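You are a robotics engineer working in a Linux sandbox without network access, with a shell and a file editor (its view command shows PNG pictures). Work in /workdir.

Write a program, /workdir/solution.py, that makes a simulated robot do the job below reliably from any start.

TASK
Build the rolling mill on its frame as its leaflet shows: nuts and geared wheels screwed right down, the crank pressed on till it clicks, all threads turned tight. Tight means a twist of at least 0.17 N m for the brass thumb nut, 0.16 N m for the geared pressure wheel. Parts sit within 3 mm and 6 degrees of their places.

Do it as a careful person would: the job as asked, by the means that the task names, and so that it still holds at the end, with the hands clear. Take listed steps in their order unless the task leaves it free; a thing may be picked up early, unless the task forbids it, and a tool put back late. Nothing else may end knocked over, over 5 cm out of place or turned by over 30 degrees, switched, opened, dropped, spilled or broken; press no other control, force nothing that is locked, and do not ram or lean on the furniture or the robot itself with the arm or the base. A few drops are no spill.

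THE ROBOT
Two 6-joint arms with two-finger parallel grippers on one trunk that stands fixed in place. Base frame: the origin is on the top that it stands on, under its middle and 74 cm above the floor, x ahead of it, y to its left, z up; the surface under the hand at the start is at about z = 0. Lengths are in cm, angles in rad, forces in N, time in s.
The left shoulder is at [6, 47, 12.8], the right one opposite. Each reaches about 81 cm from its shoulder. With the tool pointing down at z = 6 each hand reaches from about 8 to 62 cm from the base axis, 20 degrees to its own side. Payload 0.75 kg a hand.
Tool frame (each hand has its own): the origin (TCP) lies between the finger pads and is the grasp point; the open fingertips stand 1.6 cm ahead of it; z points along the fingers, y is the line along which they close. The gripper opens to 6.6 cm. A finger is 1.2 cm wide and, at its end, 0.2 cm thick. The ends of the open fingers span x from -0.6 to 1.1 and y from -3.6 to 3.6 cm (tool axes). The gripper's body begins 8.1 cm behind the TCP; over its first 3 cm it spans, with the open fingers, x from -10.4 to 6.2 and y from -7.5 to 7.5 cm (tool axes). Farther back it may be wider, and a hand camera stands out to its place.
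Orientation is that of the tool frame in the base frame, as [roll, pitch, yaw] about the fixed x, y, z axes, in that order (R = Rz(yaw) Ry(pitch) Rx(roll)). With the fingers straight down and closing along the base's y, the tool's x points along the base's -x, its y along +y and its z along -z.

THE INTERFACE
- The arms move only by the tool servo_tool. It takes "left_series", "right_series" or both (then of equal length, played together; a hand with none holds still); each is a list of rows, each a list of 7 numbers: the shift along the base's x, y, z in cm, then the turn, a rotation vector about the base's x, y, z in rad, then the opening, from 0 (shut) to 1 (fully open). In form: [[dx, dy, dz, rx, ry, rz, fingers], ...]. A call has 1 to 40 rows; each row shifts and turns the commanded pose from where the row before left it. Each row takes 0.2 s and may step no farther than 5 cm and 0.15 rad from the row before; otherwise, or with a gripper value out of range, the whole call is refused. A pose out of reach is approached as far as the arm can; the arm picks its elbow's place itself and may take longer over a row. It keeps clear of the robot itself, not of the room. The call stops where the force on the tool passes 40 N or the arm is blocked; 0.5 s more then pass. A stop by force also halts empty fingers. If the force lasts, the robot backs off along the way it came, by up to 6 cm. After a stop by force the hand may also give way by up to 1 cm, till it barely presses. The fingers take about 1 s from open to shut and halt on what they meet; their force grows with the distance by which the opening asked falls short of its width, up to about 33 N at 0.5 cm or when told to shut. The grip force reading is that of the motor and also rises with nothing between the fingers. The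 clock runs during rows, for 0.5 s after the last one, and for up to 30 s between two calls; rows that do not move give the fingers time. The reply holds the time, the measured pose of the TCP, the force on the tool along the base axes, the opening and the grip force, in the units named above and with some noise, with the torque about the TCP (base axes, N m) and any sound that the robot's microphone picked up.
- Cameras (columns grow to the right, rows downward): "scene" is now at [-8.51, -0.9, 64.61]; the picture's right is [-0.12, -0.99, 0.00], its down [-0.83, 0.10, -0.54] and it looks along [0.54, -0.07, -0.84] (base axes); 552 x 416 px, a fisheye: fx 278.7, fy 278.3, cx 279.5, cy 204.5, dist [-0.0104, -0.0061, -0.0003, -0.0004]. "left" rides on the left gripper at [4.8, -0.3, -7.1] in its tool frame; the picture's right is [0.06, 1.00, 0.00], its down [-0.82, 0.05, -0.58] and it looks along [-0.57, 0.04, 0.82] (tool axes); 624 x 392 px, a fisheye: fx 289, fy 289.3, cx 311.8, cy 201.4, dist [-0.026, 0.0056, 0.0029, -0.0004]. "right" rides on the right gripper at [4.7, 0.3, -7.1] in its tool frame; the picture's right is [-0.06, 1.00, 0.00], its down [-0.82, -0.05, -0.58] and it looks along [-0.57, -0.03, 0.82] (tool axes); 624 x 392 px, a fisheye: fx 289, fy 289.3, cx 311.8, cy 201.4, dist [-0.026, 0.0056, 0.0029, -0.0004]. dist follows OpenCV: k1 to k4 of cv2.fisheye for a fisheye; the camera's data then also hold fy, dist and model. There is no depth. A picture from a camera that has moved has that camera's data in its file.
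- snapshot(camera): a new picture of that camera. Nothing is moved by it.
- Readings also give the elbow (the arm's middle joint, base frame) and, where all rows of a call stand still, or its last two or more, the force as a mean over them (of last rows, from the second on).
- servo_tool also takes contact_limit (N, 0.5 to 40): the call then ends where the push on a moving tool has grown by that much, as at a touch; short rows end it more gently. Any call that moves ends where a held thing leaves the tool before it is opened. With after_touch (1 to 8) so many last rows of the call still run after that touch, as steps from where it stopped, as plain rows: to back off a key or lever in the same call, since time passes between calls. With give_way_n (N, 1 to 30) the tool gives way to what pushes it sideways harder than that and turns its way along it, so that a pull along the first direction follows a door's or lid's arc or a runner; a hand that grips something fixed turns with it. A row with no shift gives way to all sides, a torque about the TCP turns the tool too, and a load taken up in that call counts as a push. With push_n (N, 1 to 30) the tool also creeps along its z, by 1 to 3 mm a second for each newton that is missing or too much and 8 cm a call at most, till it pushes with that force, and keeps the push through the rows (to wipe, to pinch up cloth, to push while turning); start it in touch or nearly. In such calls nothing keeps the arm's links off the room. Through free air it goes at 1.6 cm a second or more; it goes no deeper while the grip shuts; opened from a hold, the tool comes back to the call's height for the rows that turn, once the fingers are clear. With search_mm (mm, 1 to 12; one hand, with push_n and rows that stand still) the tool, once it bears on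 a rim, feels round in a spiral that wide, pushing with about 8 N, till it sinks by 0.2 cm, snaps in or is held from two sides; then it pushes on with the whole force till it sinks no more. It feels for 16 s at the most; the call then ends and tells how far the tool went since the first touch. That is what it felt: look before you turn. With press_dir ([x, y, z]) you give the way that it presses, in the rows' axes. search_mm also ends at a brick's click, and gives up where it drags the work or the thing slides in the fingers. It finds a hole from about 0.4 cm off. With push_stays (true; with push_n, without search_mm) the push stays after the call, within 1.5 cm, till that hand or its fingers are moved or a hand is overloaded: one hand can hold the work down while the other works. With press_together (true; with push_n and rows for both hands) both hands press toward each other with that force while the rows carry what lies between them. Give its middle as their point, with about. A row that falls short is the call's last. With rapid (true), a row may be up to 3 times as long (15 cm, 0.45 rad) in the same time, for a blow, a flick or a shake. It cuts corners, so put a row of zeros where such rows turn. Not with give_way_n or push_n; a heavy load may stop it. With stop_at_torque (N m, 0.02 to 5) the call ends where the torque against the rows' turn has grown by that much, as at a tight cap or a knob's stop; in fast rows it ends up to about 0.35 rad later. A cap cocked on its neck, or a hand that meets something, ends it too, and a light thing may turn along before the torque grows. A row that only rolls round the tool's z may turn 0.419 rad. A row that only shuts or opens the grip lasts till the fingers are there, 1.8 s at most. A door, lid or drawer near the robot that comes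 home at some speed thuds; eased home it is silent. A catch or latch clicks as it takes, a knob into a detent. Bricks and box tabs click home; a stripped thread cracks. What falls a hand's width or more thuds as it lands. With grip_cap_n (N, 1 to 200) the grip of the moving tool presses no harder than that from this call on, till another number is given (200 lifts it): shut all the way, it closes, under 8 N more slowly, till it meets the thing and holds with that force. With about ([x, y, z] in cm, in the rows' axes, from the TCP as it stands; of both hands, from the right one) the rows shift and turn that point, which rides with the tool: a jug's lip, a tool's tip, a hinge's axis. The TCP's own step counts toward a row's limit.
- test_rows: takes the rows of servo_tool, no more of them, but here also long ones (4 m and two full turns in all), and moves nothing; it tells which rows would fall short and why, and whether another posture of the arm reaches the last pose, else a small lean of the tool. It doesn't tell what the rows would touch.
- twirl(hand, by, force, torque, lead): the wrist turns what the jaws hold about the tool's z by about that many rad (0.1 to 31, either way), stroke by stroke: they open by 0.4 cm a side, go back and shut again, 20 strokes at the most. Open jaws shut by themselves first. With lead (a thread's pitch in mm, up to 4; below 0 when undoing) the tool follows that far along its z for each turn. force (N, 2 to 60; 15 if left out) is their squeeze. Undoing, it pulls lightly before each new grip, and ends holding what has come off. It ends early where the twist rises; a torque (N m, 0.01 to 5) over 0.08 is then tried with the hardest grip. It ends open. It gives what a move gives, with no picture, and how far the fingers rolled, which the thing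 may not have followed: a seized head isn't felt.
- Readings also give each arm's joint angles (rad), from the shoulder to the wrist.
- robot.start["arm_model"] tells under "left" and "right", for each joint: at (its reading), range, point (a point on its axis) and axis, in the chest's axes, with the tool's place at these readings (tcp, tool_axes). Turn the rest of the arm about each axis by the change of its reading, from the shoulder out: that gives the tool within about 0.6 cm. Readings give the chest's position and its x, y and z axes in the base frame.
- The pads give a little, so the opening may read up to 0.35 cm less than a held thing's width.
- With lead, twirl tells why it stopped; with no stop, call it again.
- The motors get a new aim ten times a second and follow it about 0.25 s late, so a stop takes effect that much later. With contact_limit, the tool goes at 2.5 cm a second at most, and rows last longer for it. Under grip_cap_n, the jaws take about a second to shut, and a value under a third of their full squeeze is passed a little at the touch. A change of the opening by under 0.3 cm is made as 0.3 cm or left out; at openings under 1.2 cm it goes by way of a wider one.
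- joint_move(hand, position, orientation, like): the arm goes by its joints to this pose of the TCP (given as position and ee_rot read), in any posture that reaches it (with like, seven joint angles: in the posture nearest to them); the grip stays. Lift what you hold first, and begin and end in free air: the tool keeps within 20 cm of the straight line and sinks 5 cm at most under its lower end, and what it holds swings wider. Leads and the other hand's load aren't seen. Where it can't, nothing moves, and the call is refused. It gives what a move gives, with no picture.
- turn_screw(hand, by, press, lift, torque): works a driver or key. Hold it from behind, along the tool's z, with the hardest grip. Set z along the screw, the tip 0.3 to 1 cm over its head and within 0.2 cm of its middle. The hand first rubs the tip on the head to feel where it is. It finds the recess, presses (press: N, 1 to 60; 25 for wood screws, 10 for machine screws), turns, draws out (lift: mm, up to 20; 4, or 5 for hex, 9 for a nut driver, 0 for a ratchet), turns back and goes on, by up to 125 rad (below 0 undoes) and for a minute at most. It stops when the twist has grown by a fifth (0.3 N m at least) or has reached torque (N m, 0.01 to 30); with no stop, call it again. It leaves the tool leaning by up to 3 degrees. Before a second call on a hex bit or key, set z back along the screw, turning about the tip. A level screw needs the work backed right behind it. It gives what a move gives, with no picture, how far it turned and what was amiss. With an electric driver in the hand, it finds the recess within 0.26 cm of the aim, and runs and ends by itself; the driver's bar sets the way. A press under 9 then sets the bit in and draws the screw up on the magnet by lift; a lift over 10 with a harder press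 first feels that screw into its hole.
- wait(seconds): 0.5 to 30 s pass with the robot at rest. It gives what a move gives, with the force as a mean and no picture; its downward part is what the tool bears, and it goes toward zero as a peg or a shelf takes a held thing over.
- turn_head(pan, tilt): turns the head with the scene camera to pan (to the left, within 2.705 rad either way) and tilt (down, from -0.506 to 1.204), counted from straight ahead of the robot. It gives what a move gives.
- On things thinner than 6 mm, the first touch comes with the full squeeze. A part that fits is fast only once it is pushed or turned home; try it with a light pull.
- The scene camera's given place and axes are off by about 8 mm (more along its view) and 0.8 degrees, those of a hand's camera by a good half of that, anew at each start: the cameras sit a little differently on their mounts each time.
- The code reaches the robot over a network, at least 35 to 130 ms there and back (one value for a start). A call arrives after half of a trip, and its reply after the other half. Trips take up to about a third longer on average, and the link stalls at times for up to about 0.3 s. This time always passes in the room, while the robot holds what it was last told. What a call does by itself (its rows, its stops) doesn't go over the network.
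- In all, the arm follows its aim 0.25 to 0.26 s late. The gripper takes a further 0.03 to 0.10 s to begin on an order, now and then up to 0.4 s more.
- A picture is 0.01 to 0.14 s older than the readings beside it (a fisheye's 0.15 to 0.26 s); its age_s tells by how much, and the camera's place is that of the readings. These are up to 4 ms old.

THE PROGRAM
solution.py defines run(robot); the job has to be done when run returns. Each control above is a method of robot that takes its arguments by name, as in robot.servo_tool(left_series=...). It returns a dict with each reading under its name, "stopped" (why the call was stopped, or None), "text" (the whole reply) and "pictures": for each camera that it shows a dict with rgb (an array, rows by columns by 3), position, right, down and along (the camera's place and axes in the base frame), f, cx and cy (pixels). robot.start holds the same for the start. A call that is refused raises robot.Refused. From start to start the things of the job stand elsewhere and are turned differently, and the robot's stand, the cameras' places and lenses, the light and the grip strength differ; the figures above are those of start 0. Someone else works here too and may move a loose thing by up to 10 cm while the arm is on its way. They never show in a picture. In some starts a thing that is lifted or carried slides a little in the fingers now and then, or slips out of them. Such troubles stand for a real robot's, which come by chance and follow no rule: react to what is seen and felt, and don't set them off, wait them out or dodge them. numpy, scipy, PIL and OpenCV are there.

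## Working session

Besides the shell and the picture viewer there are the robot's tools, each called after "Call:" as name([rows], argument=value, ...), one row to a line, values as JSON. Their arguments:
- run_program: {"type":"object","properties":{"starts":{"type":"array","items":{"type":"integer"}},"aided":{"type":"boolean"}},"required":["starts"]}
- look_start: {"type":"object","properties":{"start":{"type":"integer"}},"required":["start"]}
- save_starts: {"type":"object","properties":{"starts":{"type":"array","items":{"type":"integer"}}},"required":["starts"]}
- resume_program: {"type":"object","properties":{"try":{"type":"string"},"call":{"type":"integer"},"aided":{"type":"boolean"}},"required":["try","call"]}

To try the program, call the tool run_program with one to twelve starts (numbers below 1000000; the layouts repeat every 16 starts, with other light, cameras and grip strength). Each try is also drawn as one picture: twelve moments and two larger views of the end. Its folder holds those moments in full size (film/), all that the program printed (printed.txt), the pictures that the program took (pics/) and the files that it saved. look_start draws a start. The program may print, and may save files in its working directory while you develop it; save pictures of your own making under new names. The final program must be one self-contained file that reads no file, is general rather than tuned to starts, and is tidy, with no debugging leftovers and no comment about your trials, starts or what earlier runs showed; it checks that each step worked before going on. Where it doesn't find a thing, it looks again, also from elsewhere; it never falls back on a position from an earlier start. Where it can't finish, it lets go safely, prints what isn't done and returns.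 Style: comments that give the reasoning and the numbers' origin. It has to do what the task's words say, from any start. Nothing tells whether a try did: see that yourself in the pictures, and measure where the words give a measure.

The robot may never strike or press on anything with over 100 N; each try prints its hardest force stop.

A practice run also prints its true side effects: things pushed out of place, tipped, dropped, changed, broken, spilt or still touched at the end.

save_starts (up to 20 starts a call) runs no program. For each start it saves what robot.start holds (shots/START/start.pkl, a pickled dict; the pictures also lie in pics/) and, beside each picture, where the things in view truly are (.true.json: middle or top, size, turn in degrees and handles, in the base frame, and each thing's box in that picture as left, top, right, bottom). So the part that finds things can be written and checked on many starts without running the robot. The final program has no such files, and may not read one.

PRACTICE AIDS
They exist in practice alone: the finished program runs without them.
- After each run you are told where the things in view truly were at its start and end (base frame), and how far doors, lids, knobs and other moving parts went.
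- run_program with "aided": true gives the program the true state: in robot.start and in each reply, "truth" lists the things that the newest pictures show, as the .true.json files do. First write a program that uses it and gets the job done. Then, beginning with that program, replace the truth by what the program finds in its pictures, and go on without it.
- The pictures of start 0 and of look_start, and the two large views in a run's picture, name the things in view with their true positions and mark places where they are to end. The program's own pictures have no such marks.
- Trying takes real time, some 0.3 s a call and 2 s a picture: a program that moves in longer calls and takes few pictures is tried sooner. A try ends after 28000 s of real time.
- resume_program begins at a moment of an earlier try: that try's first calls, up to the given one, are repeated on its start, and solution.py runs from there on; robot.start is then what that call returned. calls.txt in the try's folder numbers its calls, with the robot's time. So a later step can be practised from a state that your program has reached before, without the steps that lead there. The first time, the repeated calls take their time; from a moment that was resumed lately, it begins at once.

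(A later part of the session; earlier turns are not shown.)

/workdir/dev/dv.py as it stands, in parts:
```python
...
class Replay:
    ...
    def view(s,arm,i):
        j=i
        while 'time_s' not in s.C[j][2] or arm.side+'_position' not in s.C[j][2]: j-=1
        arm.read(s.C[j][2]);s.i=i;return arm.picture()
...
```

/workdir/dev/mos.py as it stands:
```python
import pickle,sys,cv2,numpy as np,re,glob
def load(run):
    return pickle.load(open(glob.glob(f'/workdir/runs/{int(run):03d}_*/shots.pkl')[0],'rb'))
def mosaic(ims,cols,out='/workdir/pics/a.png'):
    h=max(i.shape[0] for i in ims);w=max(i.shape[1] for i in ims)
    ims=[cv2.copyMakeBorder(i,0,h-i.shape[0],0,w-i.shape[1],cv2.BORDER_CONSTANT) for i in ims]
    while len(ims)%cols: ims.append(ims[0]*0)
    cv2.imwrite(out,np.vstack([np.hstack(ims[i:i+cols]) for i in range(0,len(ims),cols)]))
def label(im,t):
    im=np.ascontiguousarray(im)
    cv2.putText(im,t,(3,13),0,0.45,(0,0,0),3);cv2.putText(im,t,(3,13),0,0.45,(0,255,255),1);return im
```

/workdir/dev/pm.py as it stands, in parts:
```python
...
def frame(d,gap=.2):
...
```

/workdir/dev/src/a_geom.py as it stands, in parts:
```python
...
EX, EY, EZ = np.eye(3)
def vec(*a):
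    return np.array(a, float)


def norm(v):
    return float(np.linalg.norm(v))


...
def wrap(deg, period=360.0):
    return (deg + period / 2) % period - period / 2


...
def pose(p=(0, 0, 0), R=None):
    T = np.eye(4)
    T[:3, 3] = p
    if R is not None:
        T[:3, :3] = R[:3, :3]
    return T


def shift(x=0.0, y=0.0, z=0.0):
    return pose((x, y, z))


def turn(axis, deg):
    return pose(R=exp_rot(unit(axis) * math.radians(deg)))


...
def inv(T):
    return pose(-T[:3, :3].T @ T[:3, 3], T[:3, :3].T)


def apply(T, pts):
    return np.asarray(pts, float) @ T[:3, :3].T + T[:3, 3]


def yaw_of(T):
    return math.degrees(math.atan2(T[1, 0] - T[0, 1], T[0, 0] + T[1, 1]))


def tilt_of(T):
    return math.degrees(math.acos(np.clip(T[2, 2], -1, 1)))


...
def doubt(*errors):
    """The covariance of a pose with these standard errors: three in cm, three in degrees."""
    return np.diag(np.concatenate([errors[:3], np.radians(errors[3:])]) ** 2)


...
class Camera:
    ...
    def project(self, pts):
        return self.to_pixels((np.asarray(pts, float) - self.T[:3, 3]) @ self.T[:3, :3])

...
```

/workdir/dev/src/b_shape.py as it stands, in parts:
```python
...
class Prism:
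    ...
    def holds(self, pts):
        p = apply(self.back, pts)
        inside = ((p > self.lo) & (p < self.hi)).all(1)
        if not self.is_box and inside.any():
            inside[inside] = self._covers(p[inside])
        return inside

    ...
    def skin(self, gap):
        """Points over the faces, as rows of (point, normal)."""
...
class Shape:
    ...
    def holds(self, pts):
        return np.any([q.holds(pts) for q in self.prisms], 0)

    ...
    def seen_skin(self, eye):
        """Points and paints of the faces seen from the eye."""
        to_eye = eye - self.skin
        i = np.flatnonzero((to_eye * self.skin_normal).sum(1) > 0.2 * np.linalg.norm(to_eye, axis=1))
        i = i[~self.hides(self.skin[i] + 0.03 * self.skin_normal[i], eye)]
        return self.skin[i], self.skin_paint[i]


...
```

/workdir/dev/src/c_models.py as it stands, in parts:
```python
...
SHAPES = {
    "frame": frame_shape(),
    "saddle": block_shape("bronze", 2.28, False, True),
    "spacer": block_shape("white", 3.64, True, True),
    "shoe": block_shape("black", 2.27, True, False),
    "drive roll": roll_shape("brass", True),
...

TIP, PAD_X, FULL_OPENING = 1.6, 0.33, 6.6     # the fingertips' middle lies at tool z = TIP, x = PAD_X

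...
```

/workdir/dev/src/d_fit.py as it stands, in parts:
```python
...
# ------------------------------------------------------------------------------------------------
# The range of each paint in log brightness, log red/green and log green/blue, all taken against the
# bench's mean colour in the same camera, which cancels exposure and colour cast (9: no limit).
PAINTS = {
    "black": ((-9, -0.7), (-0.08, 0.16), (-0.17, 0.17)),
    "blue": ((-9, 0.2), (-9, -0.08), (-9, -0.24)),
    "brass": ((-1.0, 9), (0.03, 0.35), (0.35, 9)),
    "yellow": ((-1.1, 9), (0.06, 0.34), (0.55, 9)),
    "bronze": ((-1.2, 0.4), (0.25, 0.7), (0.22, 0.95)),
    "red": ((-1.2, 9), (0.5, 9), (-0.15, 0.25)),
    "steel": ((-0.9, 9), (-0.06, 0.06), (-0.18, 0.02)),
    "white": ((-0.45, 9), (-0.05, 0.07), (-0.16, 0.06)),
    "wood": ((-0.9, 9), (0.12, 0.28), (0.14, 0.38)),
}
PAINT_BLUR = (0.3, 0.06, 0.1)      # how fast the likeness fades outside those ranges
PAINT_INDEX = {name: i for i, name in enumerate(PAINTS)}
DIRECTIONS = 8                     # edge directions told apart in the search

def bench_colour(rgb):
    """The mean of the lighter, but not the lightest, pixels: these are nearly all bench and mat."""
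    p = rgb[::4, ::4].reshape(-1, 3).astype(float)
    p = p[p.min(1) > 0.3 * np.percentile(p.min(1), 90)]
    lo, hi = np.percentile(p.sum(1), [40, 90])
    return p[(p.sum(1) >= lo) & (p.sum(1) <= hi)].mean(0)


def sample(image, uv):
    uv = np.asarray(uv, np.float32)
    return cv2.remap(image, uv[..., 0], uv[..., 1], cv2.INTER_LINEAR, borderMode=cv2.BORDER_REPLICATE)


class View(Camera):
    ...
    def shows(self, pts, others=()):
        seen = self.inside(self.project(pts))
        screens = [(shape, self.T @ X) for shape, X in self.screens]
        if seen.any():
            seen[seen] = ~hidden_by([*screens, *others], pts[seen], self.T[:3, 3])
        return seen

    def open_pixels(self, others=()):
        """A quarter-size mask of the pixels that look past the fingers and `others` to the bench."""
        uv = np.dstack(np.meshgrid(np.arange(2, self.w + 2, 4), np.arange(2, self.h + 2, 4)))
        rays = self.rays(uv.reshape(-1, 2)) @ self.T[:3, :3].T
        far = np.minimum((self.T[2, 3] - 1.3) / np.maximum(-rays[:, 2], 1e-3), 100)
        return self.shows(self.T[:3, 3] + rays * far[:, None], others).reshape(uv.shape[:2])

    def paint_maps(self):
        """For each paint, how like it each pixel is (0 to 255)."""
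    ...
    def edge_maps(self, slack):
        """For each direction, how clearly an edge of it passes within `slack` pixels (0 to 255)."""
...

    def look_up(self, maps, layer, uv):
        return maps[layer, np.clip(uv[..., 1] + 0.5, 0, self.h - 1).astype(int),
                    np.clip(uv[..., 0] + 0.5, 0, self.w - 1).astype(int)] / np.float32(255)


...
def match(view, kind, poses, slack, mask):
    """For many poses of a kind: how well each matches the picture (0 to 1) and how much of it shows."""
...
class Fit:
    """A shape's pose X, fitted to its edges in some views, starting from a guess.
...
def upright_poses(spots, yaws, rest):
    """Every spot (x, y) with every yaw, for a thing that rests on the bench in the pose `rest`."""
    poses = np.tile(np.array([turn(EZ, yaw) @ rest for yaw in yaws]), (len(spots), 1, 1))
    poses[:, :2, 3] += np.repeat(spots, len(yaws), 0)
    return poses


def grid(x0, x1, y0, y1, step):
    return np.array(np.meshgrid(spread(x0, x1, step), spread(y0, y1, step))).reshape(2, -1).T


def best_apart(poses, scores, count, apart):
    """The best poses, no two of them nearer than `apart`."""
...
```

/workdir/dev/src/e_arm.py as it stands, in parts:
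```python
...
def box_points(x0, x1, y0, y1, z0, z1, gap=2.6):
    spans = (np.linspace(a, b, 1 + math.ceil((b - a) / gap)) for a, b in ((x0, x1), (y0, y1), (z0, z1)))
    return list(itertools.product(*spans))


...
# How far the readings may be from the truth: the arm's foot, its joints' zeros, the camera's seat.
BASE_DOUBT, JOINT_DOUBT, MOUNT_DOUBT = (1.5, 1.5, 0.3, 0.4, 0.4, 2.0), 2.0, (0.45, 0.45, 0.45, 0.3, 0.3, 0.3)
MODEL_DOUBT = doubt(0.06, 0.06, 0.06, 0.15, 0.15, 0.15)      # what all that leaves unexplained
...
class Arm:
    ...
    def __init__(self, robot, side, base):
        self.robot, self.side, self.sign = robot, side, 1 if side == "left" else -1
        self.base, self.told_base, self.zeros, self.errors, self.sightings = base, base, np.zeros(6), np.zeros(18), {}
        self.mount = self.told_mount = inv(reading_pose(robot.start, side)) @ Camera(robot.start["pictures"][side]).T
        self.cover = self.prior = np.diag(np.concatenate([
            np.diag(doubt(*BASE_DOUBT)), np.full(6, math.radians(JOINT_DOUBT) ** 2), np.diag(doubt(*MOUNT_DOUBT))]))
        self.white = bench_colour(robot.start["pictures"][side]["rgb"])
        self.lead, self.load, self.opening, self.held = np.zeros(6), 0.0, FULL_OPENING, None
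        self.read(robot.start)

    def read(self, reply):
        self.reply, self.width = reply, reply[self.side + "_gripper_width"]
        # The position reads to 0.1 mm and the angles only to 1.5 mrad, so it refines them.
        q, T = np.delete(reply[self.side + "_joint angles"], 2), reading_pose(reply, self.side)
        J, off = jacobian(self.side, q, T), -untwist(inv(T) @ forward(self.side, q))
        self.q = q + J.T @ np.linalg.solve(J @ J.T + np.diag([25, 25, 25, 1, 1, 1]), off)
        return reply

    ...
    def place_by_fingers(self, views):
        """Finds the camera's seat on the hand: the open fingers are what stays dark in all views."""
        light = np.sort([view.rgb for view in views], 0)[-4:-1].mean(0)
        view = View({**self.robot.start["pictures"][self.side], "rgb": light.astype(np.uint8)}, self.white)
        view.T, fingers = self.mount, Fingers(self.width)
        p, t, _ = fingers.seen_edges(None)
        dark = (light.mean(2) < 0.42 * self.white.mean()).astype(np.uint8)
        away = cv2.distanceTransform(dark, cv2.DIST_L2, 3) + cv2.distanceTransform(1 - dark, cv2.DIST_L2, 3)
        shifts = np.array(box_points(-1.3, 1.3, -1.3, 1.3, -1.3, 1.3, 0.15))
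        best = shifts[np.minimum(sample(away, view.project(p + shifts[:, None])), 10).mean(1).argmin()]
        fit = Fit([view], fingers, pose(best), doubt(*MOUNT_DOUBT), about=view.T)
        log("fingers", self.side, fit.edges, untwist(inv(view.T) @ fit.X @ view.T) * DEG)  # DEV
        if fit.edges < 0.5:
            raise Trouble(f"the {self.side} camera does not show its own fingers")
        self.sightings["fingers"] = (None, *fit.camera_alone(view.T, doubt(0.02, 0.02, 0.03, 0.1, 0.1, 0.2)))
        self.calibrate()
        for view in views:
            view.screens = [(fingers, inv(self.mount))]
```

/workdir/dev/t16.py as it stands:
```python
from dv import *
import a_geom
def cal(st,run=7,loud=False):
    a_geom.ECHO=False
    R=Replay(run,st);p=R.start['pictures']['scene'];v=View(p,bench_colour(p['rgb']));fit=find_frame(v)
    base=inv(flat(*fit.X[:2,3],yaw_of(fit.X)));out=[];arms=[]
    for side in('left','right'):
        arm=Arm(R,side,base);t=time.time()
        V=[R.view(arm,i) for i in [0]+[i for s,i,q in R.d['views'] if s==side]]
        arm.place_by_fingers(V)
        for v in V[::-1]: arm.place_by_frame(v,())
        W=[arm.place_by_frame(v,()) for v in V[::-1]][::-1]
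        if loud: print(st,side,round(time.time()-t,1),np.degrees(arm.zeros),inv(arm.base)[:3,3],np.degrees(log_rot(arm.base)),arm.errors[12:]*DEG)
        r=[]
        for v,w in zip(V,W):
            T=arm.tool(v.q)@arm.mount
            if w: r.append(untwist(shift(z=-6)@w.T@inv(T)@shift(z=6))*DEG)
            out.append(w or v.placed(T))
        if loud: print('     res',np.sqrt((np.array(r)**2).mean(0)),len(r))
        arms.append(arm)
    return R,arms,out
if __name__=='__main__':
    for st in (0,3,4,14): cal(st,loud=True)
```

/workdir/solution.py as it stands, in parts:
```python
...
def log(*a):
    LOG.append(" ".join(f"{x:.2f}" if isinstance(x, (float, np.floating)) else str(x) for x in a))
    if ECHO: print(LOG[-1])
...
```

```bash
cd /workdir/dev; python - <<'E'
s=open('src/e_arm.py').read()
s=s.replace("BASE_DOUBT, JOINT_DOUBT, MOUNT_DOUBT = (1.5, 1.5, 0.3, 0.4, 0.4, 2.0), 2.0, (0.45, 0.45, 0.45, 0.3, 0.3, 0.3)","BASE_DOUBT, MOUNT_DOUBT = (1.5, 1.5, 0.2, 0.3, 0.3, 2.0), (0.45, 0.45, 0.8, 0.3, 0.3, 0.3)\nJOINT_DOUBT = (1.5, 0.7, 0.7, 3, 2, 2.5)")
s=s.replace("np.full(6, math.radians(JOINT_DOUBT) ** 2)","np.radians(JOINT_DOUBT) ** 2")
s=s.replace("shifts = np.array(box_points(-1.3, 1.3, -1.3, 1.3, -1.3, 1.3, 0.15))","shifts = box_points(-1.3, 1.3, -1.3, 1.3, -2.2, 2.2, 0.17) @ view.T[:3, :3].T")
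open('src/e_arm.py','w').write(s)
E
cat >> dv.py <<'E'
NAMES={'saddle':'saddle','drive':'drive roll','spacer':'spacer','top roll':'top roll','shoe':'shoe','bridge':'bridge','tee':'tee','guard':'guard','guide':'guide','nut':'nut','wheel':'wheel'}
def truth(r,base=np.eye(4)):
    out=[]
    for t in r.get('truth',[]):
        k=[v for n,v in NAMES.items() if n in t['name']]
        if not k: continue
        k=k[0];yaw=t['yaw']+(0 if 'roll' in k else -90 if k in('bridge','tee') else 90);sh=SHAPES[k]
        out.append((k,base@pose(t['centre'])@turn(EZ,yaw)@pose(-sh.middle+(0.15*EZ if k=='nut' else 0))))
    return out
E
cat > t18.py <<'E'
from t16 import *
from collections import defaultdict
S=defaultdict(list);ALL={}
for st in (0,3,4,14):
    R,arms,V=cal(st)
    for arm,W in zip(arms,(V[:8],V[8:])):
        pts=np.column_stack([grid(-14,16,-25,25,2),np.zeros(15*25)])
        c=np.vstack([sample(v.soft,v.project(pts[v.shows(pts,[(SHAPES['frame'],np.eye(4))])])[None])[0] for v in W[1:]]);w=np.median(c,0);print(st,arm.side,w,arm.white)
        for v in W: v.white=w;v.maps.clear()
    b=inv(arms[0].base)[:3,3]/2+inv(arms[1].base)[:3,3]/2
    T=truth(R.start,shift(-32,-round(b[1])));TT=[]
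    for k,X in T:
        oth=[(SHAPES['frame'],np.eye(4))]+[(SHAPES[a],Y) for a,Y in T if Y is not X]
        W=sorted([v for v in V if v.shows(apply(X,SHAPES[k].skin[::10]),oth).mean()>.7],key=lambda v:norm(v.T[:3,3]-X[:3,3]))[:5]
        f=Fit(W,SHAPES[k],X,doubt(.5,.5,.1,.2,.2,5),oth);TT.append((k,f.X))
        if st==3: print(k,len(W),round(f.edges,2),round(f.colour,2),f.moved*DEG)
        for v in W:
            p,pa=f.shape.seen_skin(apply(inv(f.X),v.T[:3,3]));p=apply(f.X,p);m=v.shows(p,oth)
            c=np.log(sample(v.soft,v.project(p[m])[None])[0]/v.white+.04)
            for n in set(pa[m]):
                cc=c[pa[m]==n];S[n,k].append(np.c_[cc.max(1),cc[:,0]-cc[:,1],cc[:,1]-cc[:,2]])
    for v in V:
        p=np.column_stack([grid(-26,-17,-20,20,2),np.zeros(80)]);m=v.shows(p)
        if m.any(): cc=np.log(sample(v.soft,v.project(p[m])[None])[0]/v.white+.04);S['bench',''].append(np.c_[cc.max(1),cc[:,0]-cc[:,1],cc[:,1]-cc[:,2]])
    ALL[st]=(V,TT)
pickle.dump(ALL,open('sv.pkl','wb'))
for k in sorted(S): print(str(k[0]),k[1],*np.percentile(np.vstack(S[k]),[8,25,50,75,92],axis=0).T)
E
python t18.py
```

```text
0 left [198.98 176.15 143.36] [182.99 170.55 144.07]
0 right [192.18 167.58 135.19] [190.44 173.64 144.  ]
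3 left [184.83 165.35 132.3 ] [182.19 172.24 143.47]
3 right [184.06 164.15 131.06] [180.11 168.34 140.29]
saddle 5 0.5 0.84 [-0.05  0.05 -0.08 -0.02 -0.03  0.12]
saddle 5 0.44 0.7 [-0.01  0.03 -0.17 -0.    0.01  0.01]
drive roll 5 0.32 0.82 [-0.02 -0.08 -0.14 -0.01 -0.01 -0.46]
spacer 5 0.39 0.93 [ 0.03  0.01 -0.05 -0.01 -0.01 -0.14]
spacer 5 0.41 0.91 [ 0.04 -0.03 -0.01 -0.02  0.01 -0.31]
top roll 5 0.38 0.88 [ 0.04  0.01 -0.1  -0.06 -0.03 -0.1 ]
shoe 5 0.44 0.59 [ 0.01 -0.07 -0.1  -0.01  0.02 -0.03]
shoe 5 0.52 0.89 [ 0.05 -0.02 -0.16  0.01 -0.    0.81]
bridge 5 0.59 0.91 [-0.01  0.03 -0.11  0.04 -0.04 -0.05]
tee 5 0.58 0.92 [ 0.02 -0.02 -0.11 -0.01 -0.04  0.07]
guard 5 0.62 0.94 [ 0.02 -0.07 -0.02  0.   -0.09  0.28]
guide 5 0.45 0.74 [ 0.07 -0.05 -0.04 -0.05 -0.01  0.32]
nut 5 0.66 0.89 [-0.02 -0.02  0.01  0.   -0.01 -0.41]
wheel 5 0.32 0.96 [ 0.03 -0.01 -0.   -0.03  0.04 -0.51]
nut 5 0.58 0.48 [ 0.03 -0.01 -0.08  0.   -0.   -0.24]
wheel 4 0.29 0.91 [-0.   -0.04 -0.01 -0.02 -0.   -0.38]
4 left [211.39 198.32 172.34] [198.82 197.64 180.72]
4 right [196.52 183.35 153.38] [204.25 202.24 179.17]
14 left [167.21 151.7  127.39] [162.46 156.51 137.31]
14 right [171.76 156.41 129.63] [166.84 162.19 144.34]
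bench  [-0.49  0.    0.18  0.23  0.28] [-0.17 -0.17 -0.16 -0.14  0.16] [-0.12 -0.11 -0.11 -0.1   0.91]
black shoe [-1.47 -1.21 -0.98 -0.68 -0.38] [-0.18 -0.1  -0.06  0.01  0.03] [-0.2  -0.16 -0.1   0.01  0.06]
black tee [-1.25 -1.06 -0.89 -0.68 -0.44] [-0.08 -0.05 -0.02  0.05  0.11] [-0.16 -0.14 -0.09  0.06  0.22]
black top roll [-1.79 -1.44 -1.02 -0.66 -0.38] [-0.15 -0.12 -0.07  0.    0.06] [-0.19 -0.14 -0.09 -0.03  0.05]
black wheel [-1.3  -1.14 -0.86 -0.57 -0.34] [-0.08 -0.06 -0.05 -0.04 -0.02] [-0.18 -0.16 -0.14 -0.11 -0.09]
blue bridge [-0.83 -0.37 -0.17 -0.1  -0.01] [-0.32 -0.29 -0.24 -0.18 -0.09] [-0.5  -0.46 -0.4  -0.32 -0.18]
brass drive roll [-0.93 -0.72 -0.55 -0.38 -0.03] [-0.04  0.03  0.1   0.18  0.25] [0.02 0.15 0.36 0.59 0.81]
brass nut [-0.46 -0.32 -0.13  0.21  0.39] [-0.08 -0.03  0.06  0.11  0.17] [-0.06  0.18  0.35  0.53  0.71]
brass tee [-0.69 -0.49 -0.35 -0.25 -0.14] [0.08 0.16 0.23 0.27 0.3 ] [0.26 0.47 0.68 0.87 1.01]
bronze saddle [-0.76 -0.61 -0.47 -0.32 -0.07] [0.04 0.17 0.27 0.35 0.42] [0.08 0.22 0.38 0.49 0.63]
steel bridge [-0.66 -0.51 -0.38 -0.23 -0.08] [-0.29 -0.21 -0.14 -0.09 -0.04] [-0.47 -0.36 -0.23 -0.12 -0.08]
steel drive roll [-0.88 -0.56 -0.35 -0.17  0.08] [-0.09 -0.06 -0.02  0.03  0.08] [-0.16 -0.12 -0.07  0.02  0.11]
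steel guide [-0.34 -0.19 -0.07  0.04  0.33] [-0.16 -0.13 -0.09 -0.08 -0.02] [-0.17 -0.16 -0.12 -0.09 -0.02]
steel top roll [-0.84 -0.53 -0.32 -0.16  0.09] [-0.08 -0.05 -0.02  0.04  0.08] [-0.15 -0.11 -0.06  0.03  0.11]
steel wheel [-0.49 -0.26 -0.1   0.06  0.19] [-0.09 -0.06 -0.05 -0.03  0.02] [-0.15 -0.13 -0.11 -0.05  0.03]
white spacer [-0.51 -0.32 -0.11  0.32  0.44] [-0.09 -0.07 -0.05 -0.02  0.  ] [-0.13 -0.11 -0.06 -0.02  0.01]
yellow guard [-0.79 -0.44 -0.24 -0.09  0.24] [0.05 0.12 0.16 0.2  0.23] [0.43 0.76 0.94 1.12 1.33]
```

```bash
cd /workdir/dev; python - <<'E'
s=open('src/d_fit.py').read()
a=s.index("# The range of each paint");b=s.index("PAINT_INDEX =")
s=s[:a]+'''# The range of each paint in log brightness, log red/green and log green/blue, all taken against the
# colour of the mill's mat in the same camera, which cancels exposure and colour cast (9: no limit).
PAINTS = {
    "black": ((-9, -0.7), (-0.15, 0.03), (-0.19, 0.05)),
    "blue": ((-9, 0.15), (-9, -0.17), (-9, -0.3)),
    "brass": ((-0.9, 9), (-0.04, 0.28), (0.18, 9)),
    "yellow": ((-1.0, 9), (0.03, 0.27), (0.5, 9)),
    "bronze": ((-1.0, 0.3), (0.16, 0.55), (0.17, 0.75)),
    "red": ((-1.2, 9), (0.45, 9), (-0.22, 0.2)),
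    "steel": ((-0.8, 9), (-0.12, 0.02), (-0.19, -0.05)),
    "white": ((-0.45, 9), (-0.11, -0.02), (-0.17, -0.03)),
    "wood": ((-0.8, 9), (0.04, 0.2), (0.07, 0.3)),
}
PAINT_BLUR = (0.3, 0.045, 0.07)    # how fast the likeness fades outside those ranges
'''+s[b:]
s=s.replace('''def bench_colour(rgb):
    """The mean of the lighter, but not the lightest, pixels: these are nearly all bench and mat."""''','''def bench_colour(rgb):
    """A first guess at the mat's colour: a little warmer than the picture's lighter pixels.\"""''')
s=s.replace("(p.sum(1) <= hi)].mean(0)","(p.sum(1) <= hi)].mean(0) * (1.05, 1, 0.96)")
s=s.replace('''    def look_up(self''','''    def detail_maps(self):
        """For each paint, where it shows together with edges; the bare bench has none of those."""
        if "detail" not in self.maps:
            edges = cv2.blur(np.sort(self.edge_maps(2), 0)[-4], (7, 7)) / np.float32(90)
            self.maps["detail"] = np.array([cv2.blur(m, (7, 7)) * np.minimum(edges + 0.15, 1) for m in self.paint_maps()], np.uint8)
        return self.maps["detail"]

    def look_up(self''')
s=s.rstrip()+'''


def set_white(views):
    """Gives the views of one camera the mat's true colour, taken all round the frame."""
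    spots = np.insert(grid(-14, 16, -25, 25, 2), 2, 0, axis=1)
    seen = [(view, spots[view.shows(spots, [(SHAPES["frame"], np.eye(4))])]) for view in views]
    white = np.median(np.vstack([sample(view.soft, view.project(p)[None])[0] for view, p in seen if len(p)]), 0)
    for view in views:
        view.white, view.maps = white, {}
    return white


def nearest_views(views, point, count):
    """Of (view, mask) pairs, the nearest that show a point with some room round it."""
    chosen = []
    for view, mask in sorted(views, key=lambda pair: norm(pair[0].T[:3, 3] - point)):
        cell = np.clip(view.project(point + 1.5 * np.vstack([np.eye(3), -np.eye(3)])) / 4, 0, vec(*mask.shape[::-1]) - 1)
        if mask[cell[:, 1].astype(int), cell[:, 0].astype(int)].mean() > 0.6:
            chosen.append((view, mask))
    return chosen[:count]


def match_all(views, kind, poses, slack):
    scores, shown = np.array([match(view, kind, poses, slack, mask) for view, mask in views]).transpose(1, 0, 2)
    return (scores * shown ** 2).sum(0) / ((shown ** 2).sum(0) + 0.15)


def search(views, kind, rest, spots, tries):
    """Likely poses, best first, of a kind that lies as in `rest`, at any turn, on one of the spots.

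    `views` are (view, mask) pairs. Spots are picked where the kind's bulkiest piece shows in its
    paint from all sides, and the whole shape is then matched round each of them."""
    core = max(SHAPES[kind].prisms, key=lambda q: np.prod(q.hi - q.lo))
    middle = apply(rest @ core.T, (core.lo + core.hi) / 2)
    rest, points = shift(*-middle[:2]) @ rest, np.insert(spots, 2, middle[2], axis=1)
    total, count = np.zeros(len(spots)), np.zeros(len(spots))
    for view, mask in views:
        uv = view.project(points)
        cell = np.clip(uv / 4, 0, vec(*mask.shape[::-1]) - 1).astype(int)
        weight = mask[cell[:, 1], cell[:, 0]] * (40 / np.linalg.norm(points - view.T[:3, 3], axis=1).clip(25)) ** 3
        total += weight * view.look_up(view.detail_maps(), PAINT_INDEX[core.paint], uv)
        count += weight
    period, found = TURN_PERIOD.get(kind, 360) if tilt_of(rest) < 1 else 360, []
    for X, _ in best_apart(upright_poses(spots, [0], np.eye(4)), total / (count + 0.3), tries, 3.0):
        near, (x, y), yaw = nearest_views(views, X[:3, 3] + middle[2] * EZ, 4), X[:2, 3], 0
        for span, step, yaws, slack in ((1.5, 0.6, np.arange(0, period, 15), 3), (0.5, 0.2, (-8, -4, 0, 4, 8), 1)):
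            if near:
                yaws = yaw + np.array(yaws if period > 1 else [0])
                local = grid(x - span, x + span, y - span, y + span, step)
                poses = upright_poses(local, yaws, rest)
                scores = match_all(near[:3 if slack > 1 else 4], kind, poses, slack)
                best = int(scores.argmax())
                (x, y), yaw = local[best % len(local)], yaws[best // len(local)]
        if near:
            found.append((float(scores[best]), poses[best], [view for view, _ in near]))
    return sorted(found, key=lambda f: -f[0])


'''
open('src/d_fit.py','w').write(s)
s=open('src/c_models.py').read()
s=s.replace('''TIP, PAD_X, FULL''','''TURN_PERIOD = {"saddle": 180, "spacer": 180, "shoe": 180, "bridge": 180, "tee": 180, "cradle": 180, "holder": 180,
               "nut": 1, "wheel": 1}      # after what turn about its z a kind looks the same again

TIP, PAD_X, FULL''')
open('src/c_models.py','w').write(s)
E
cat > t19.py <<'E'
from dv import *
ALL=pickle.load(open('sv.pkl','rb'))
KIT={'guard':(1,0),'guide':(1,0),'bridge':(1,0),'drive roll':(1,2.75),'top roll':(1,2.75),'tee':(1,2.78),'holder':(1,0),'crank':(1,0),'wheel':(2,.25),'saddle':(2,0),'spacer':(2,0),'shoe':(2,0),'nut':(2,0)}
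FR=[(SHAPES['frame'],np.eye(4))]
for st in ALL:
    V,T=ALL[st];t=time.time();set_white(V[:8]);set_white(V[8:])
    W=[(v,v.open_pixels(FR)) for v in V];spots=grid(-36,32,-42,48,.6);spots=spots[~SHAPES['frame'].holds(np.insert(spots,2,.5,axis=1))]
    print('start',st)
    for k,(n,z) in KIT.items():
        F=search(W,k,shift(z=z),spots,14 if k in('guide','drive roll','top roll','wheel','spacer') else 7);o=[]
        for sc,X,vs in F[:n+2]:
            f=Fit(vs,SHAPES[k],X,doubt(.5,.5,.3 if k=='wheel' else .1,.2,.2,5),FR)
            e=min([(norm(Y[:3,3]-f.X[:3,3]),abs(wrap(yaw_of(Y)-yaw_of(f.X),TURN_PERIOD.get(k,360)))) for a,Y in T if a==k]+[(99,0)])
            o.append(f"{sc:.2f}/{f.quality:.2f}{'*' if e[0]<.4 and e[1]<3 else '?' if e[0]<3 else ' '}")
        print(f'  {k:11s}',*o)
    print(time.time()-t)
E
python t19.py
```

```text
start 0
  guard       0.16/0.07? 0.09/0.04  0.09/0.11 
  guide       0.27/0.12  0.27/0.09  0.24/0.10 
  bridge      0.13/0.04  0.11/0.03  0.09/0.04?
  drive roll  0.24/0.11  0.17/0.07  0.17/0.05 
  top roll    0.26/0.08  0.24/0.10  0.23/0.07 
  tee         0.25/0.08  0.18/0.06  0.18/0.05 
  holder      0.28/0.16  0.24/0.10  0.21/0.09 
  crank       0.18/0.06  0.12/0.03  0.09/0.02 
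  wheel       0.46/0.25* 0.31/0.12  0.26/0.08  0.24/0.08 
  saddle      0.20/0.07  0.18/0.05  0.17/0.06  0.16/0.06 
  spacer      0.31/0.11? 0.25/0.13  0.24/0.06  0.23/0.08 
  shoe        0.24/0.09? 0.23/0.09  0.19/0.07  0.16/0.07 
  nut         0.60/0.50* 0.37/0.10  0.37/0.12  0.34/0.12 
11.82651400566101
start 3
  guard       0.21/0.13? 0.18/0.15? 0.11/0.04 
  guide       0.29/0.10  0.27/0.10  0.26/0.08 
  bridge      0.14/0.05  0.11/0.04? 0.09/0.02 
  drive roll  0.29/0.09  0.26/0.10  0.21/0.07 
  top roll    0.28/0.09? 0.26/0.08  0.26/0.07 
  tee         0.26/0.07  0.17/0.04  0.17/0.05 
  holder      0.20/0.09  0.14/0.05  0.11/0.04 
  crank       0.15/0.04  0.08/0.02  0.07/0.01 
  wheel       0.50/0.28* 0.36/0.28* 0.28/0.11  0.27/0.10 
  saddle      0.47/0.49* 0.22/0.09  0.20/0.06? 0.18/0.06 
  spacer      0.31/0.14? 0.29/0.12  0.28/0.11? 0.28/0.13 
  shoe        0.30/0.11? 0.20/0.06  0.18/0.06  0.16/0.07 
  nut         0.74/0.64* 0.46/0.20  0.34/0.13  0.33/0.11 
10.258422613143921
start 4
  guard       0.15/0.11? 0.08/0.03  0.08/0.06 
  guide       0.35/0.14  0.33/0.12  0.25/0.09 
  bridge      0.42/0.44* 0.12/0.04? 0.10/0.03 
  drive roll  0.25/0.13  0.25/0.07  0.24/0.08?
  top roll    0.19/0.06  0.19/0.06  0.18/0.07 
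  tee         0.20/0.06? 0.20/0.06? 0.18/0.07 
  holder      0.23/0.07  0.21/0.18  0.17/0.05 
  crank       0.14/0.10  0.09/0.04  0.07/0.02 
  wheel       0.34/0.11  0.30/0.21* 0.27/0.08  0.26/0.10?
  saddle      0.22/0.09? 0.22/0.11  0.18/0.06  0.15/0.05 
  spacer      0.46/0.17  0.32/0.09? 0.28/0.12  0.27/0.08 
  shoe        0.17/0.06  0.16/0.10  0.15/0.06  0.15/0.06 
  nut         0.66/0.56* 0.54/0.49* 0.41/0.12  0.32/0.10 
9.47986102104187
start 14
  guard       0.13/0.08? 0.13/0.06  0.12/0.05 
  guide       0.28/0.09  0.28/0.07  0.26/0.07 
  bridge      0.10/0.04  0.10/0.04  0.10/0.04?
  drive roll  0.29/0.11  0.24/0.06? 0.19/0.06?
  top roll    0.30/0.10  0.24/0.08  0.22/0.07 
  tee         0.26/0.21? 0.17/0.06? 0.16/0.04 
  holder      0.23/0.07  0.22/0.06  0.12/0.05 
  crank       0.07/0.02  0.06/0.03  0.06/0.02 
  wheel       0.29/0.10  0.29/0.19* 0.27/0.09  0.24/0.19*
  saddle      0.24/0.08? 0.23/0.07? 0.20/0.06  0.15/0.04 
  spacer      0.30/0.11  0.27/0.09  0.26/0.07  0.26/0.37*
  shoe        0.28/0.10? 0.22/0.06  0.22/0.09? 0.18/0.07 
  nut         0.62/0.49* 0.36/0.09  0.24/0.05  0.23/0.10 
10.206912755966187
```

```bash
cd /workdir/dev; sed -i 's|local\[best % len(local)\], yaws\[best // len(local)\]|local[best // len(yaws)], yaws[best % len(yaws)]|' src/d_fit.py; python t19.py
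```

```text
start 0
  guard       0.62/0.51* 0.54/0.32? 0.37/0.50*
  guide       0.35/0.13  0.33/0.11  0.28/0.08 
  bridge      0.63/0.45* 0.17/0.05  0.16/0.07 
  drive roll  0.30/0.09  0.28/0.10  0.27/0.10 
  top roll    0.41/0.21* 0.28/0.12  0.28/0.08?
  tee         0.61/0.48* 0.35/0.23? 0.26/0.07 
  holder      0.59/0.51  0.32/0.22  0.27/0.20 
  crank       0.58/0.44  0.25/0.13  0.23/0.08 
  wheel       0.46/0.25* 0.31/0.12  0.26/0.08  0.24/0.08 
  saddle      0.49/0.25* 0.39/0.22* 0.32/0.15  0.31/0.13 
  spacer      0.62/0.37* 0.55/0.33* 0.45/0.35* 0.39/0.10 
  shoe        0.60/0.48* 0.57/0.43* 0.55/0.38* 0.26/0.10 
  nut         0.60/0.50* 0.37/0.10  0.37/0.12  0.34/0.12 
11.391700267791748
start 3
  guard       0.71/0.59* 0.53/0.38? 0.15/0.04 
  guide       0.31/0.12  0.31/0.09  0.31/0.10 
  bridge      0.62/0.49* 0.17/0.10? 0.17/0.07 
  drive roll  0.36/0.16  0.31/0.09  0.31/0.09 
  top roll    0.36/0.30* 0.31/0.14  0.31/0.07 
  tee         0.63/0.53* 0.26/0.08  0.18/0.07?
  holder      0.50/0.44  0.41/0.45  0.39/0.27 
  crank       0.56/0.45  0.18/0.07  0.15/0.05 
  wheel       0.50/0.28* 0.36/0.28* 0.28/0.11  0.27/0.10 
  saddle      0.62/0.49* 0.62/0.49* 0.54/0.37* 0.31/0.15 
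  spacer      0.62/0.38* 0.52/0.36* 0.35/0.12  0.34/0.11 
  shoe        0.62/0.45* 0.60/0.37* 0.28/0.11  0.26/0.12 
  nut         0.74/0.64* 0.46/0.20  0.34/0.13  0.33/0.11 
10.115734100341797
start 4
  guard       0.36/0.42* 0.15/0.07  0.14/0.04 
  guide       0.37/0.16  0.37/0.14  0.34/0.13 
  bridge      0.63/0.44* 0.18/0.05? 0.16/0.05 
  drive roll  0.48/0.25* 0.35/0.20  0.33/0.09 
  top roll    0.49/0.26* 0.41/0.20  0.34/0.12 
  tee         0.62/0.40* 0.24/0.07  0.20/0.07?
  holder      0.66/0.51  0.26/0.10  0.25/0.08 
  crank       0.60/0.42  0.25/0.10  0.19/0.10 
  wheel       0.34/0.11  0.30/0.21* 0.27/0.08  0.26/0.10?
  saddle      0.66/0.49* 0.59/0.40* 0.33/0.16  0.24/0.09 
  spacer      0.58/0.37* 0.56/0.34* 0.40/0.15  0.40/0.13 
  shoe        0.66/0.49* 0.64/0.50* 0.63/0.40* 0.30/0.16 
  nut         0.66/0.56* 0.54/0.49* 0.41/0.12  0.32/0.10 
10.126121520996094
start 14
  guard       0.67/0.47* 0.40/0.34? 0.22/0.08 
  guide       0.37/0.11  0.36/0.12  0.35/0.11 
  bridge      0.66/0.47* 0.17/0.07  0.17/0.06 
  drive roll  0.43/0.21* 0.30/0.10  0.29/0.11 
  top roll    0.35/0.17  0.30/0.11? 0.30/0.10 
  tee         0.50/0.48* 0.29/0.12? 0.26/0.10 
  holder      0.43/0.36  0.43/0.35  0.26/0.10 
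  crank       0.53/0.29  0.29/0.13  0.15/0.05 
  wheel       0.29/0.10  0.29/0.19* 0.27/0.09  0.24/0.19*
  saddle      0.60/0.38* 0.42/0.21* 0.30/0.13  0.26/0.06 
  spacer      0.61/0.41* 0.58/0.37* 0.45/0.41* 0.34/0.12 
  shoe        0.63/0.38* 0.62/0.36* 0.51/0.23* 0.25/0.11 
  nut         0.62/0.49* 0.36/0.09  0.24/0.05  0.23/0.10 
9.630804538726807
```

```bash
cd /workdir/dev; cat > t20.py <<'E'
from dv import *
import ba
V,obs,P=pickle.load(open('ba5c.pkl','rb'))
S=load(5)
ims=[]
for i in (51,48,26,32,61,62):
    im=S[i]['pictures'][S[i]['cam']]['rgb'][:,:,::-1]
    ims.append(cv2.resize(im[10:210,192:432],None,fx=2,fy=2,interpolation=cv2.INTER_CUBIC)[::-1,::-1])
mosaic(ims,3)
E
python t20.py; grep -n "wheel" pm.py | head; grep -n "tooth\|teeth" pm.py | head
```

```text
42:def wheel(d): return [Prism([teeth(22,d.r0,d.r1,d.w0,d.w1)],d.z0,d.z1,'steel'),rod(d.sr,0,d.z0,'steel'),rod(d.cr,d.z1,d.h,'black')],[]
55: guard=(guard,GU),guide=(guide,GD),bridge=(bridge,BR),nut=(nut,NU),wheel=(wheel,WH),tee=(tee,TE),crank=(crank,CR),drive=(lambda d:roll(d,'brass'),dict(RO,s=.55,s0=-7.5)),top=(lambda d:roll(d,'black'),dict(RO)))
36:def teeth(n,r0,r1,w0,w1):
42:def wheel(d): return [Prism([teeth(22,d.r0,d.r1,d.w0,d.w1)],d.z0,d.z1,'steel'),rod(d.sr,0,d.z0,'steel'),rod(d.cr,d.z1,d.h,'black')],[]
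44:def tee(d): return [Prism([teeth(10,d.r0,d.r1,d.w0,d.w1)],d.z0,d.z1,'brass',turn(EZ,d.ph*30)),rod(d.sr,0,d.z0,'brass'),rod(d.ur,d.z1,d.h,'brass'),rod(d.br,-d.bl,d.bl,'black',0,d.bz,AY)],[]
```

View /workdir/pics/a.png

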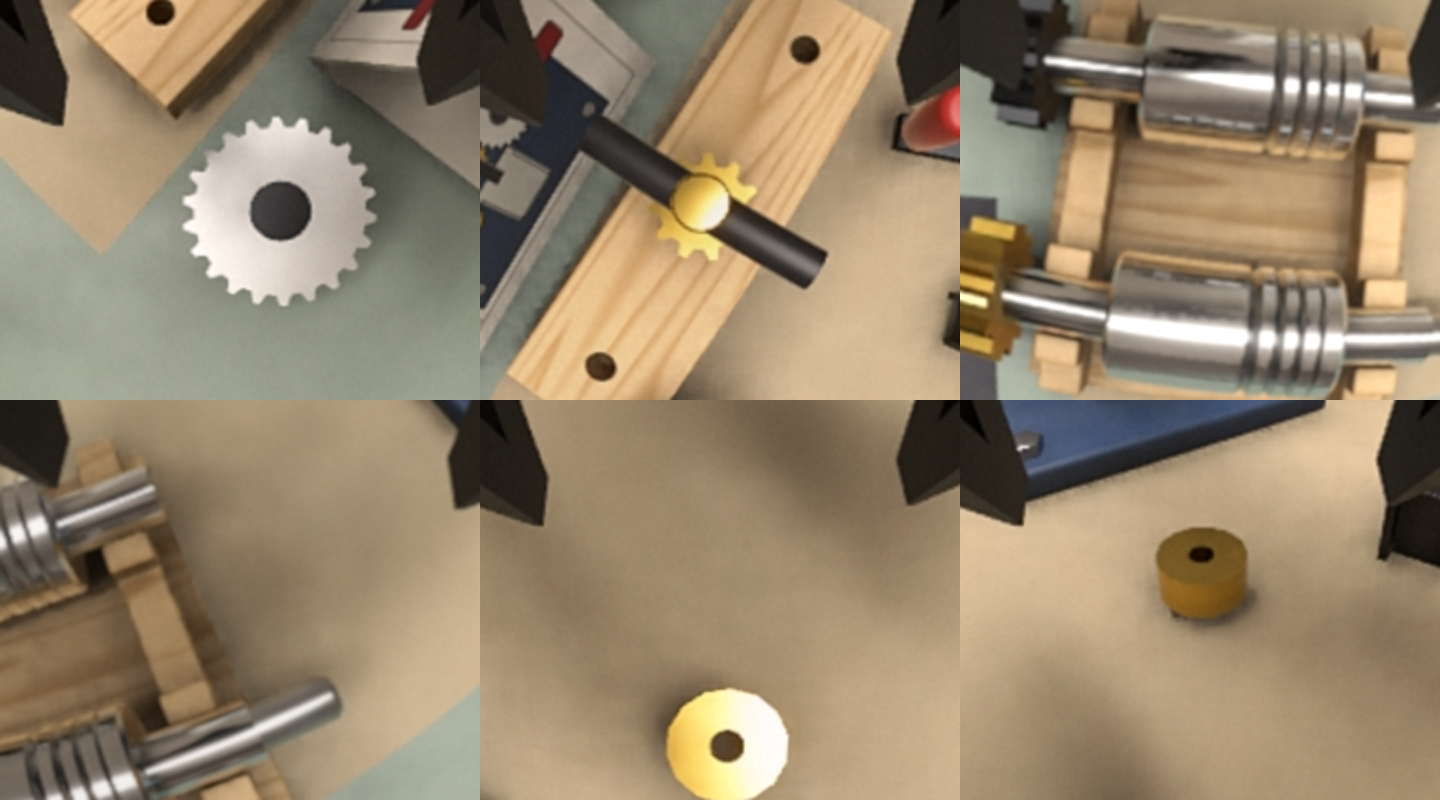

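```bash
cd /workdir/dev; sed -n 36,41p pm.py; python - <<'E'
import sys; sys.path.insert(0,'src')
import pickle,ba
V,obs,P=pickle.load(open('ba5c.pkl','rb'))
for k in P:
    if k in('wheel','tee','drive','top','cradle','nut'): print(k,{a:round(float(b),2) for a,b in P[k].items()})
print(obs[0].__dict__.keys() if hasattr(obs[0],'__dict__') else obs[0])
E
```

```text
def teeth(n,r0,r1,w0,w1):
    out=[]
    for k in range(n):
        c,s=math.cos(2*math.pi*k/n),math.sin(2*math.pi*k/n)
        out+=[(r*c-w*s,r*s+w*c) for r,w in ((r0,-w0),(r1,-w1),(r1,w1),(r0,w0))]
    return out
nut {'r': 1.13, 'hr': 0.3, 'z0': 0.26, 'h': 1.34}
wheel {'r0': 2.53, 'r1': 2.83, 'w0': 0.24, 'w1': 0.11, 'z0': 4.45, 'z1': 5.83, 'h': 5.98, 'sr': 0.48, 'cr': 0.88}
tee {'r0': 1.22, 'r1': 1.52, 'w0': 0.18, 'w1': 0.12, 'z0': 2.77, 'z1': 4.18, 'h': 7.34, 'sr': 0.83, 'ur': 0.69, 'br': 0.52, 'bl': 3.19, 'bz': 6.59, 'ph': -0.09}
drive {'r': 1.73, 'b': 2.8, 'j': 0.8, 'g0': 5.61, 'g1': 6.75, 'j0': -5.41, 'gr': 1.92, 's': 0.57, 's0': -7.32}
top {'r': 1.74, 'b': 2.8, 'j': 0.81, 'g0': 5.62, 'g1': 6.77, 'j0': -5.4, 'gr': 1.93}
cradle {'x': 6.02, 'y': 4.73, 't': 0.5, 'rx': 5.27, 'y0': 3.62, 'y1': 4.79, 'rz': 1.93, 'p0': 0.9, 'p1': 1.62, 'pz': 2.84}
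dict_keys(['kind', 'X', 'X0', 'sig'])
```

```bash
cd /workdir/dev; cat > t20.py <<'E'
from dv import *
import ba
V,obs,P=pickle.load(open('ba5c.pkl','rb'))
ims=[]
for o in obs:
  if o.kind in('drive','top'):
    for v in V:
      if v.i in(26,27):
        e=apply(inv(o.X),v.T[:3,3]);a0=math.atan2(e[0],e[2])
        y,a=np.meshgrid(np.arange(-8,8,.0125),np.arange(-.4,.4,.01))
        p=np.dstack([1.74*np.sin(a+a0),y,1.74*np.cos(a+a0)])
        im=sample(v.rgb,v.project(apply(o.X,p)))[:,:,::-1].copy();im[:12,::40]=(0,0,255);im[:25,::80]=(0,0,255);im[:,640]=(255,0,0);ims.append(im);print(o.X[:3,3],e)
mosaic(ims,1)
E
python t20.py
```

```text
[20.32 29.98  2.73] [ 2.05  0.85 15.28]
[20.32 29.98  2.73] [-6.31 -0.44 11.73]
[26.85 29.03  2.74] [-4.55  0.86 15.27]
[26.85 29.03  2.74] [-12.9   -0.44  11.72]
```

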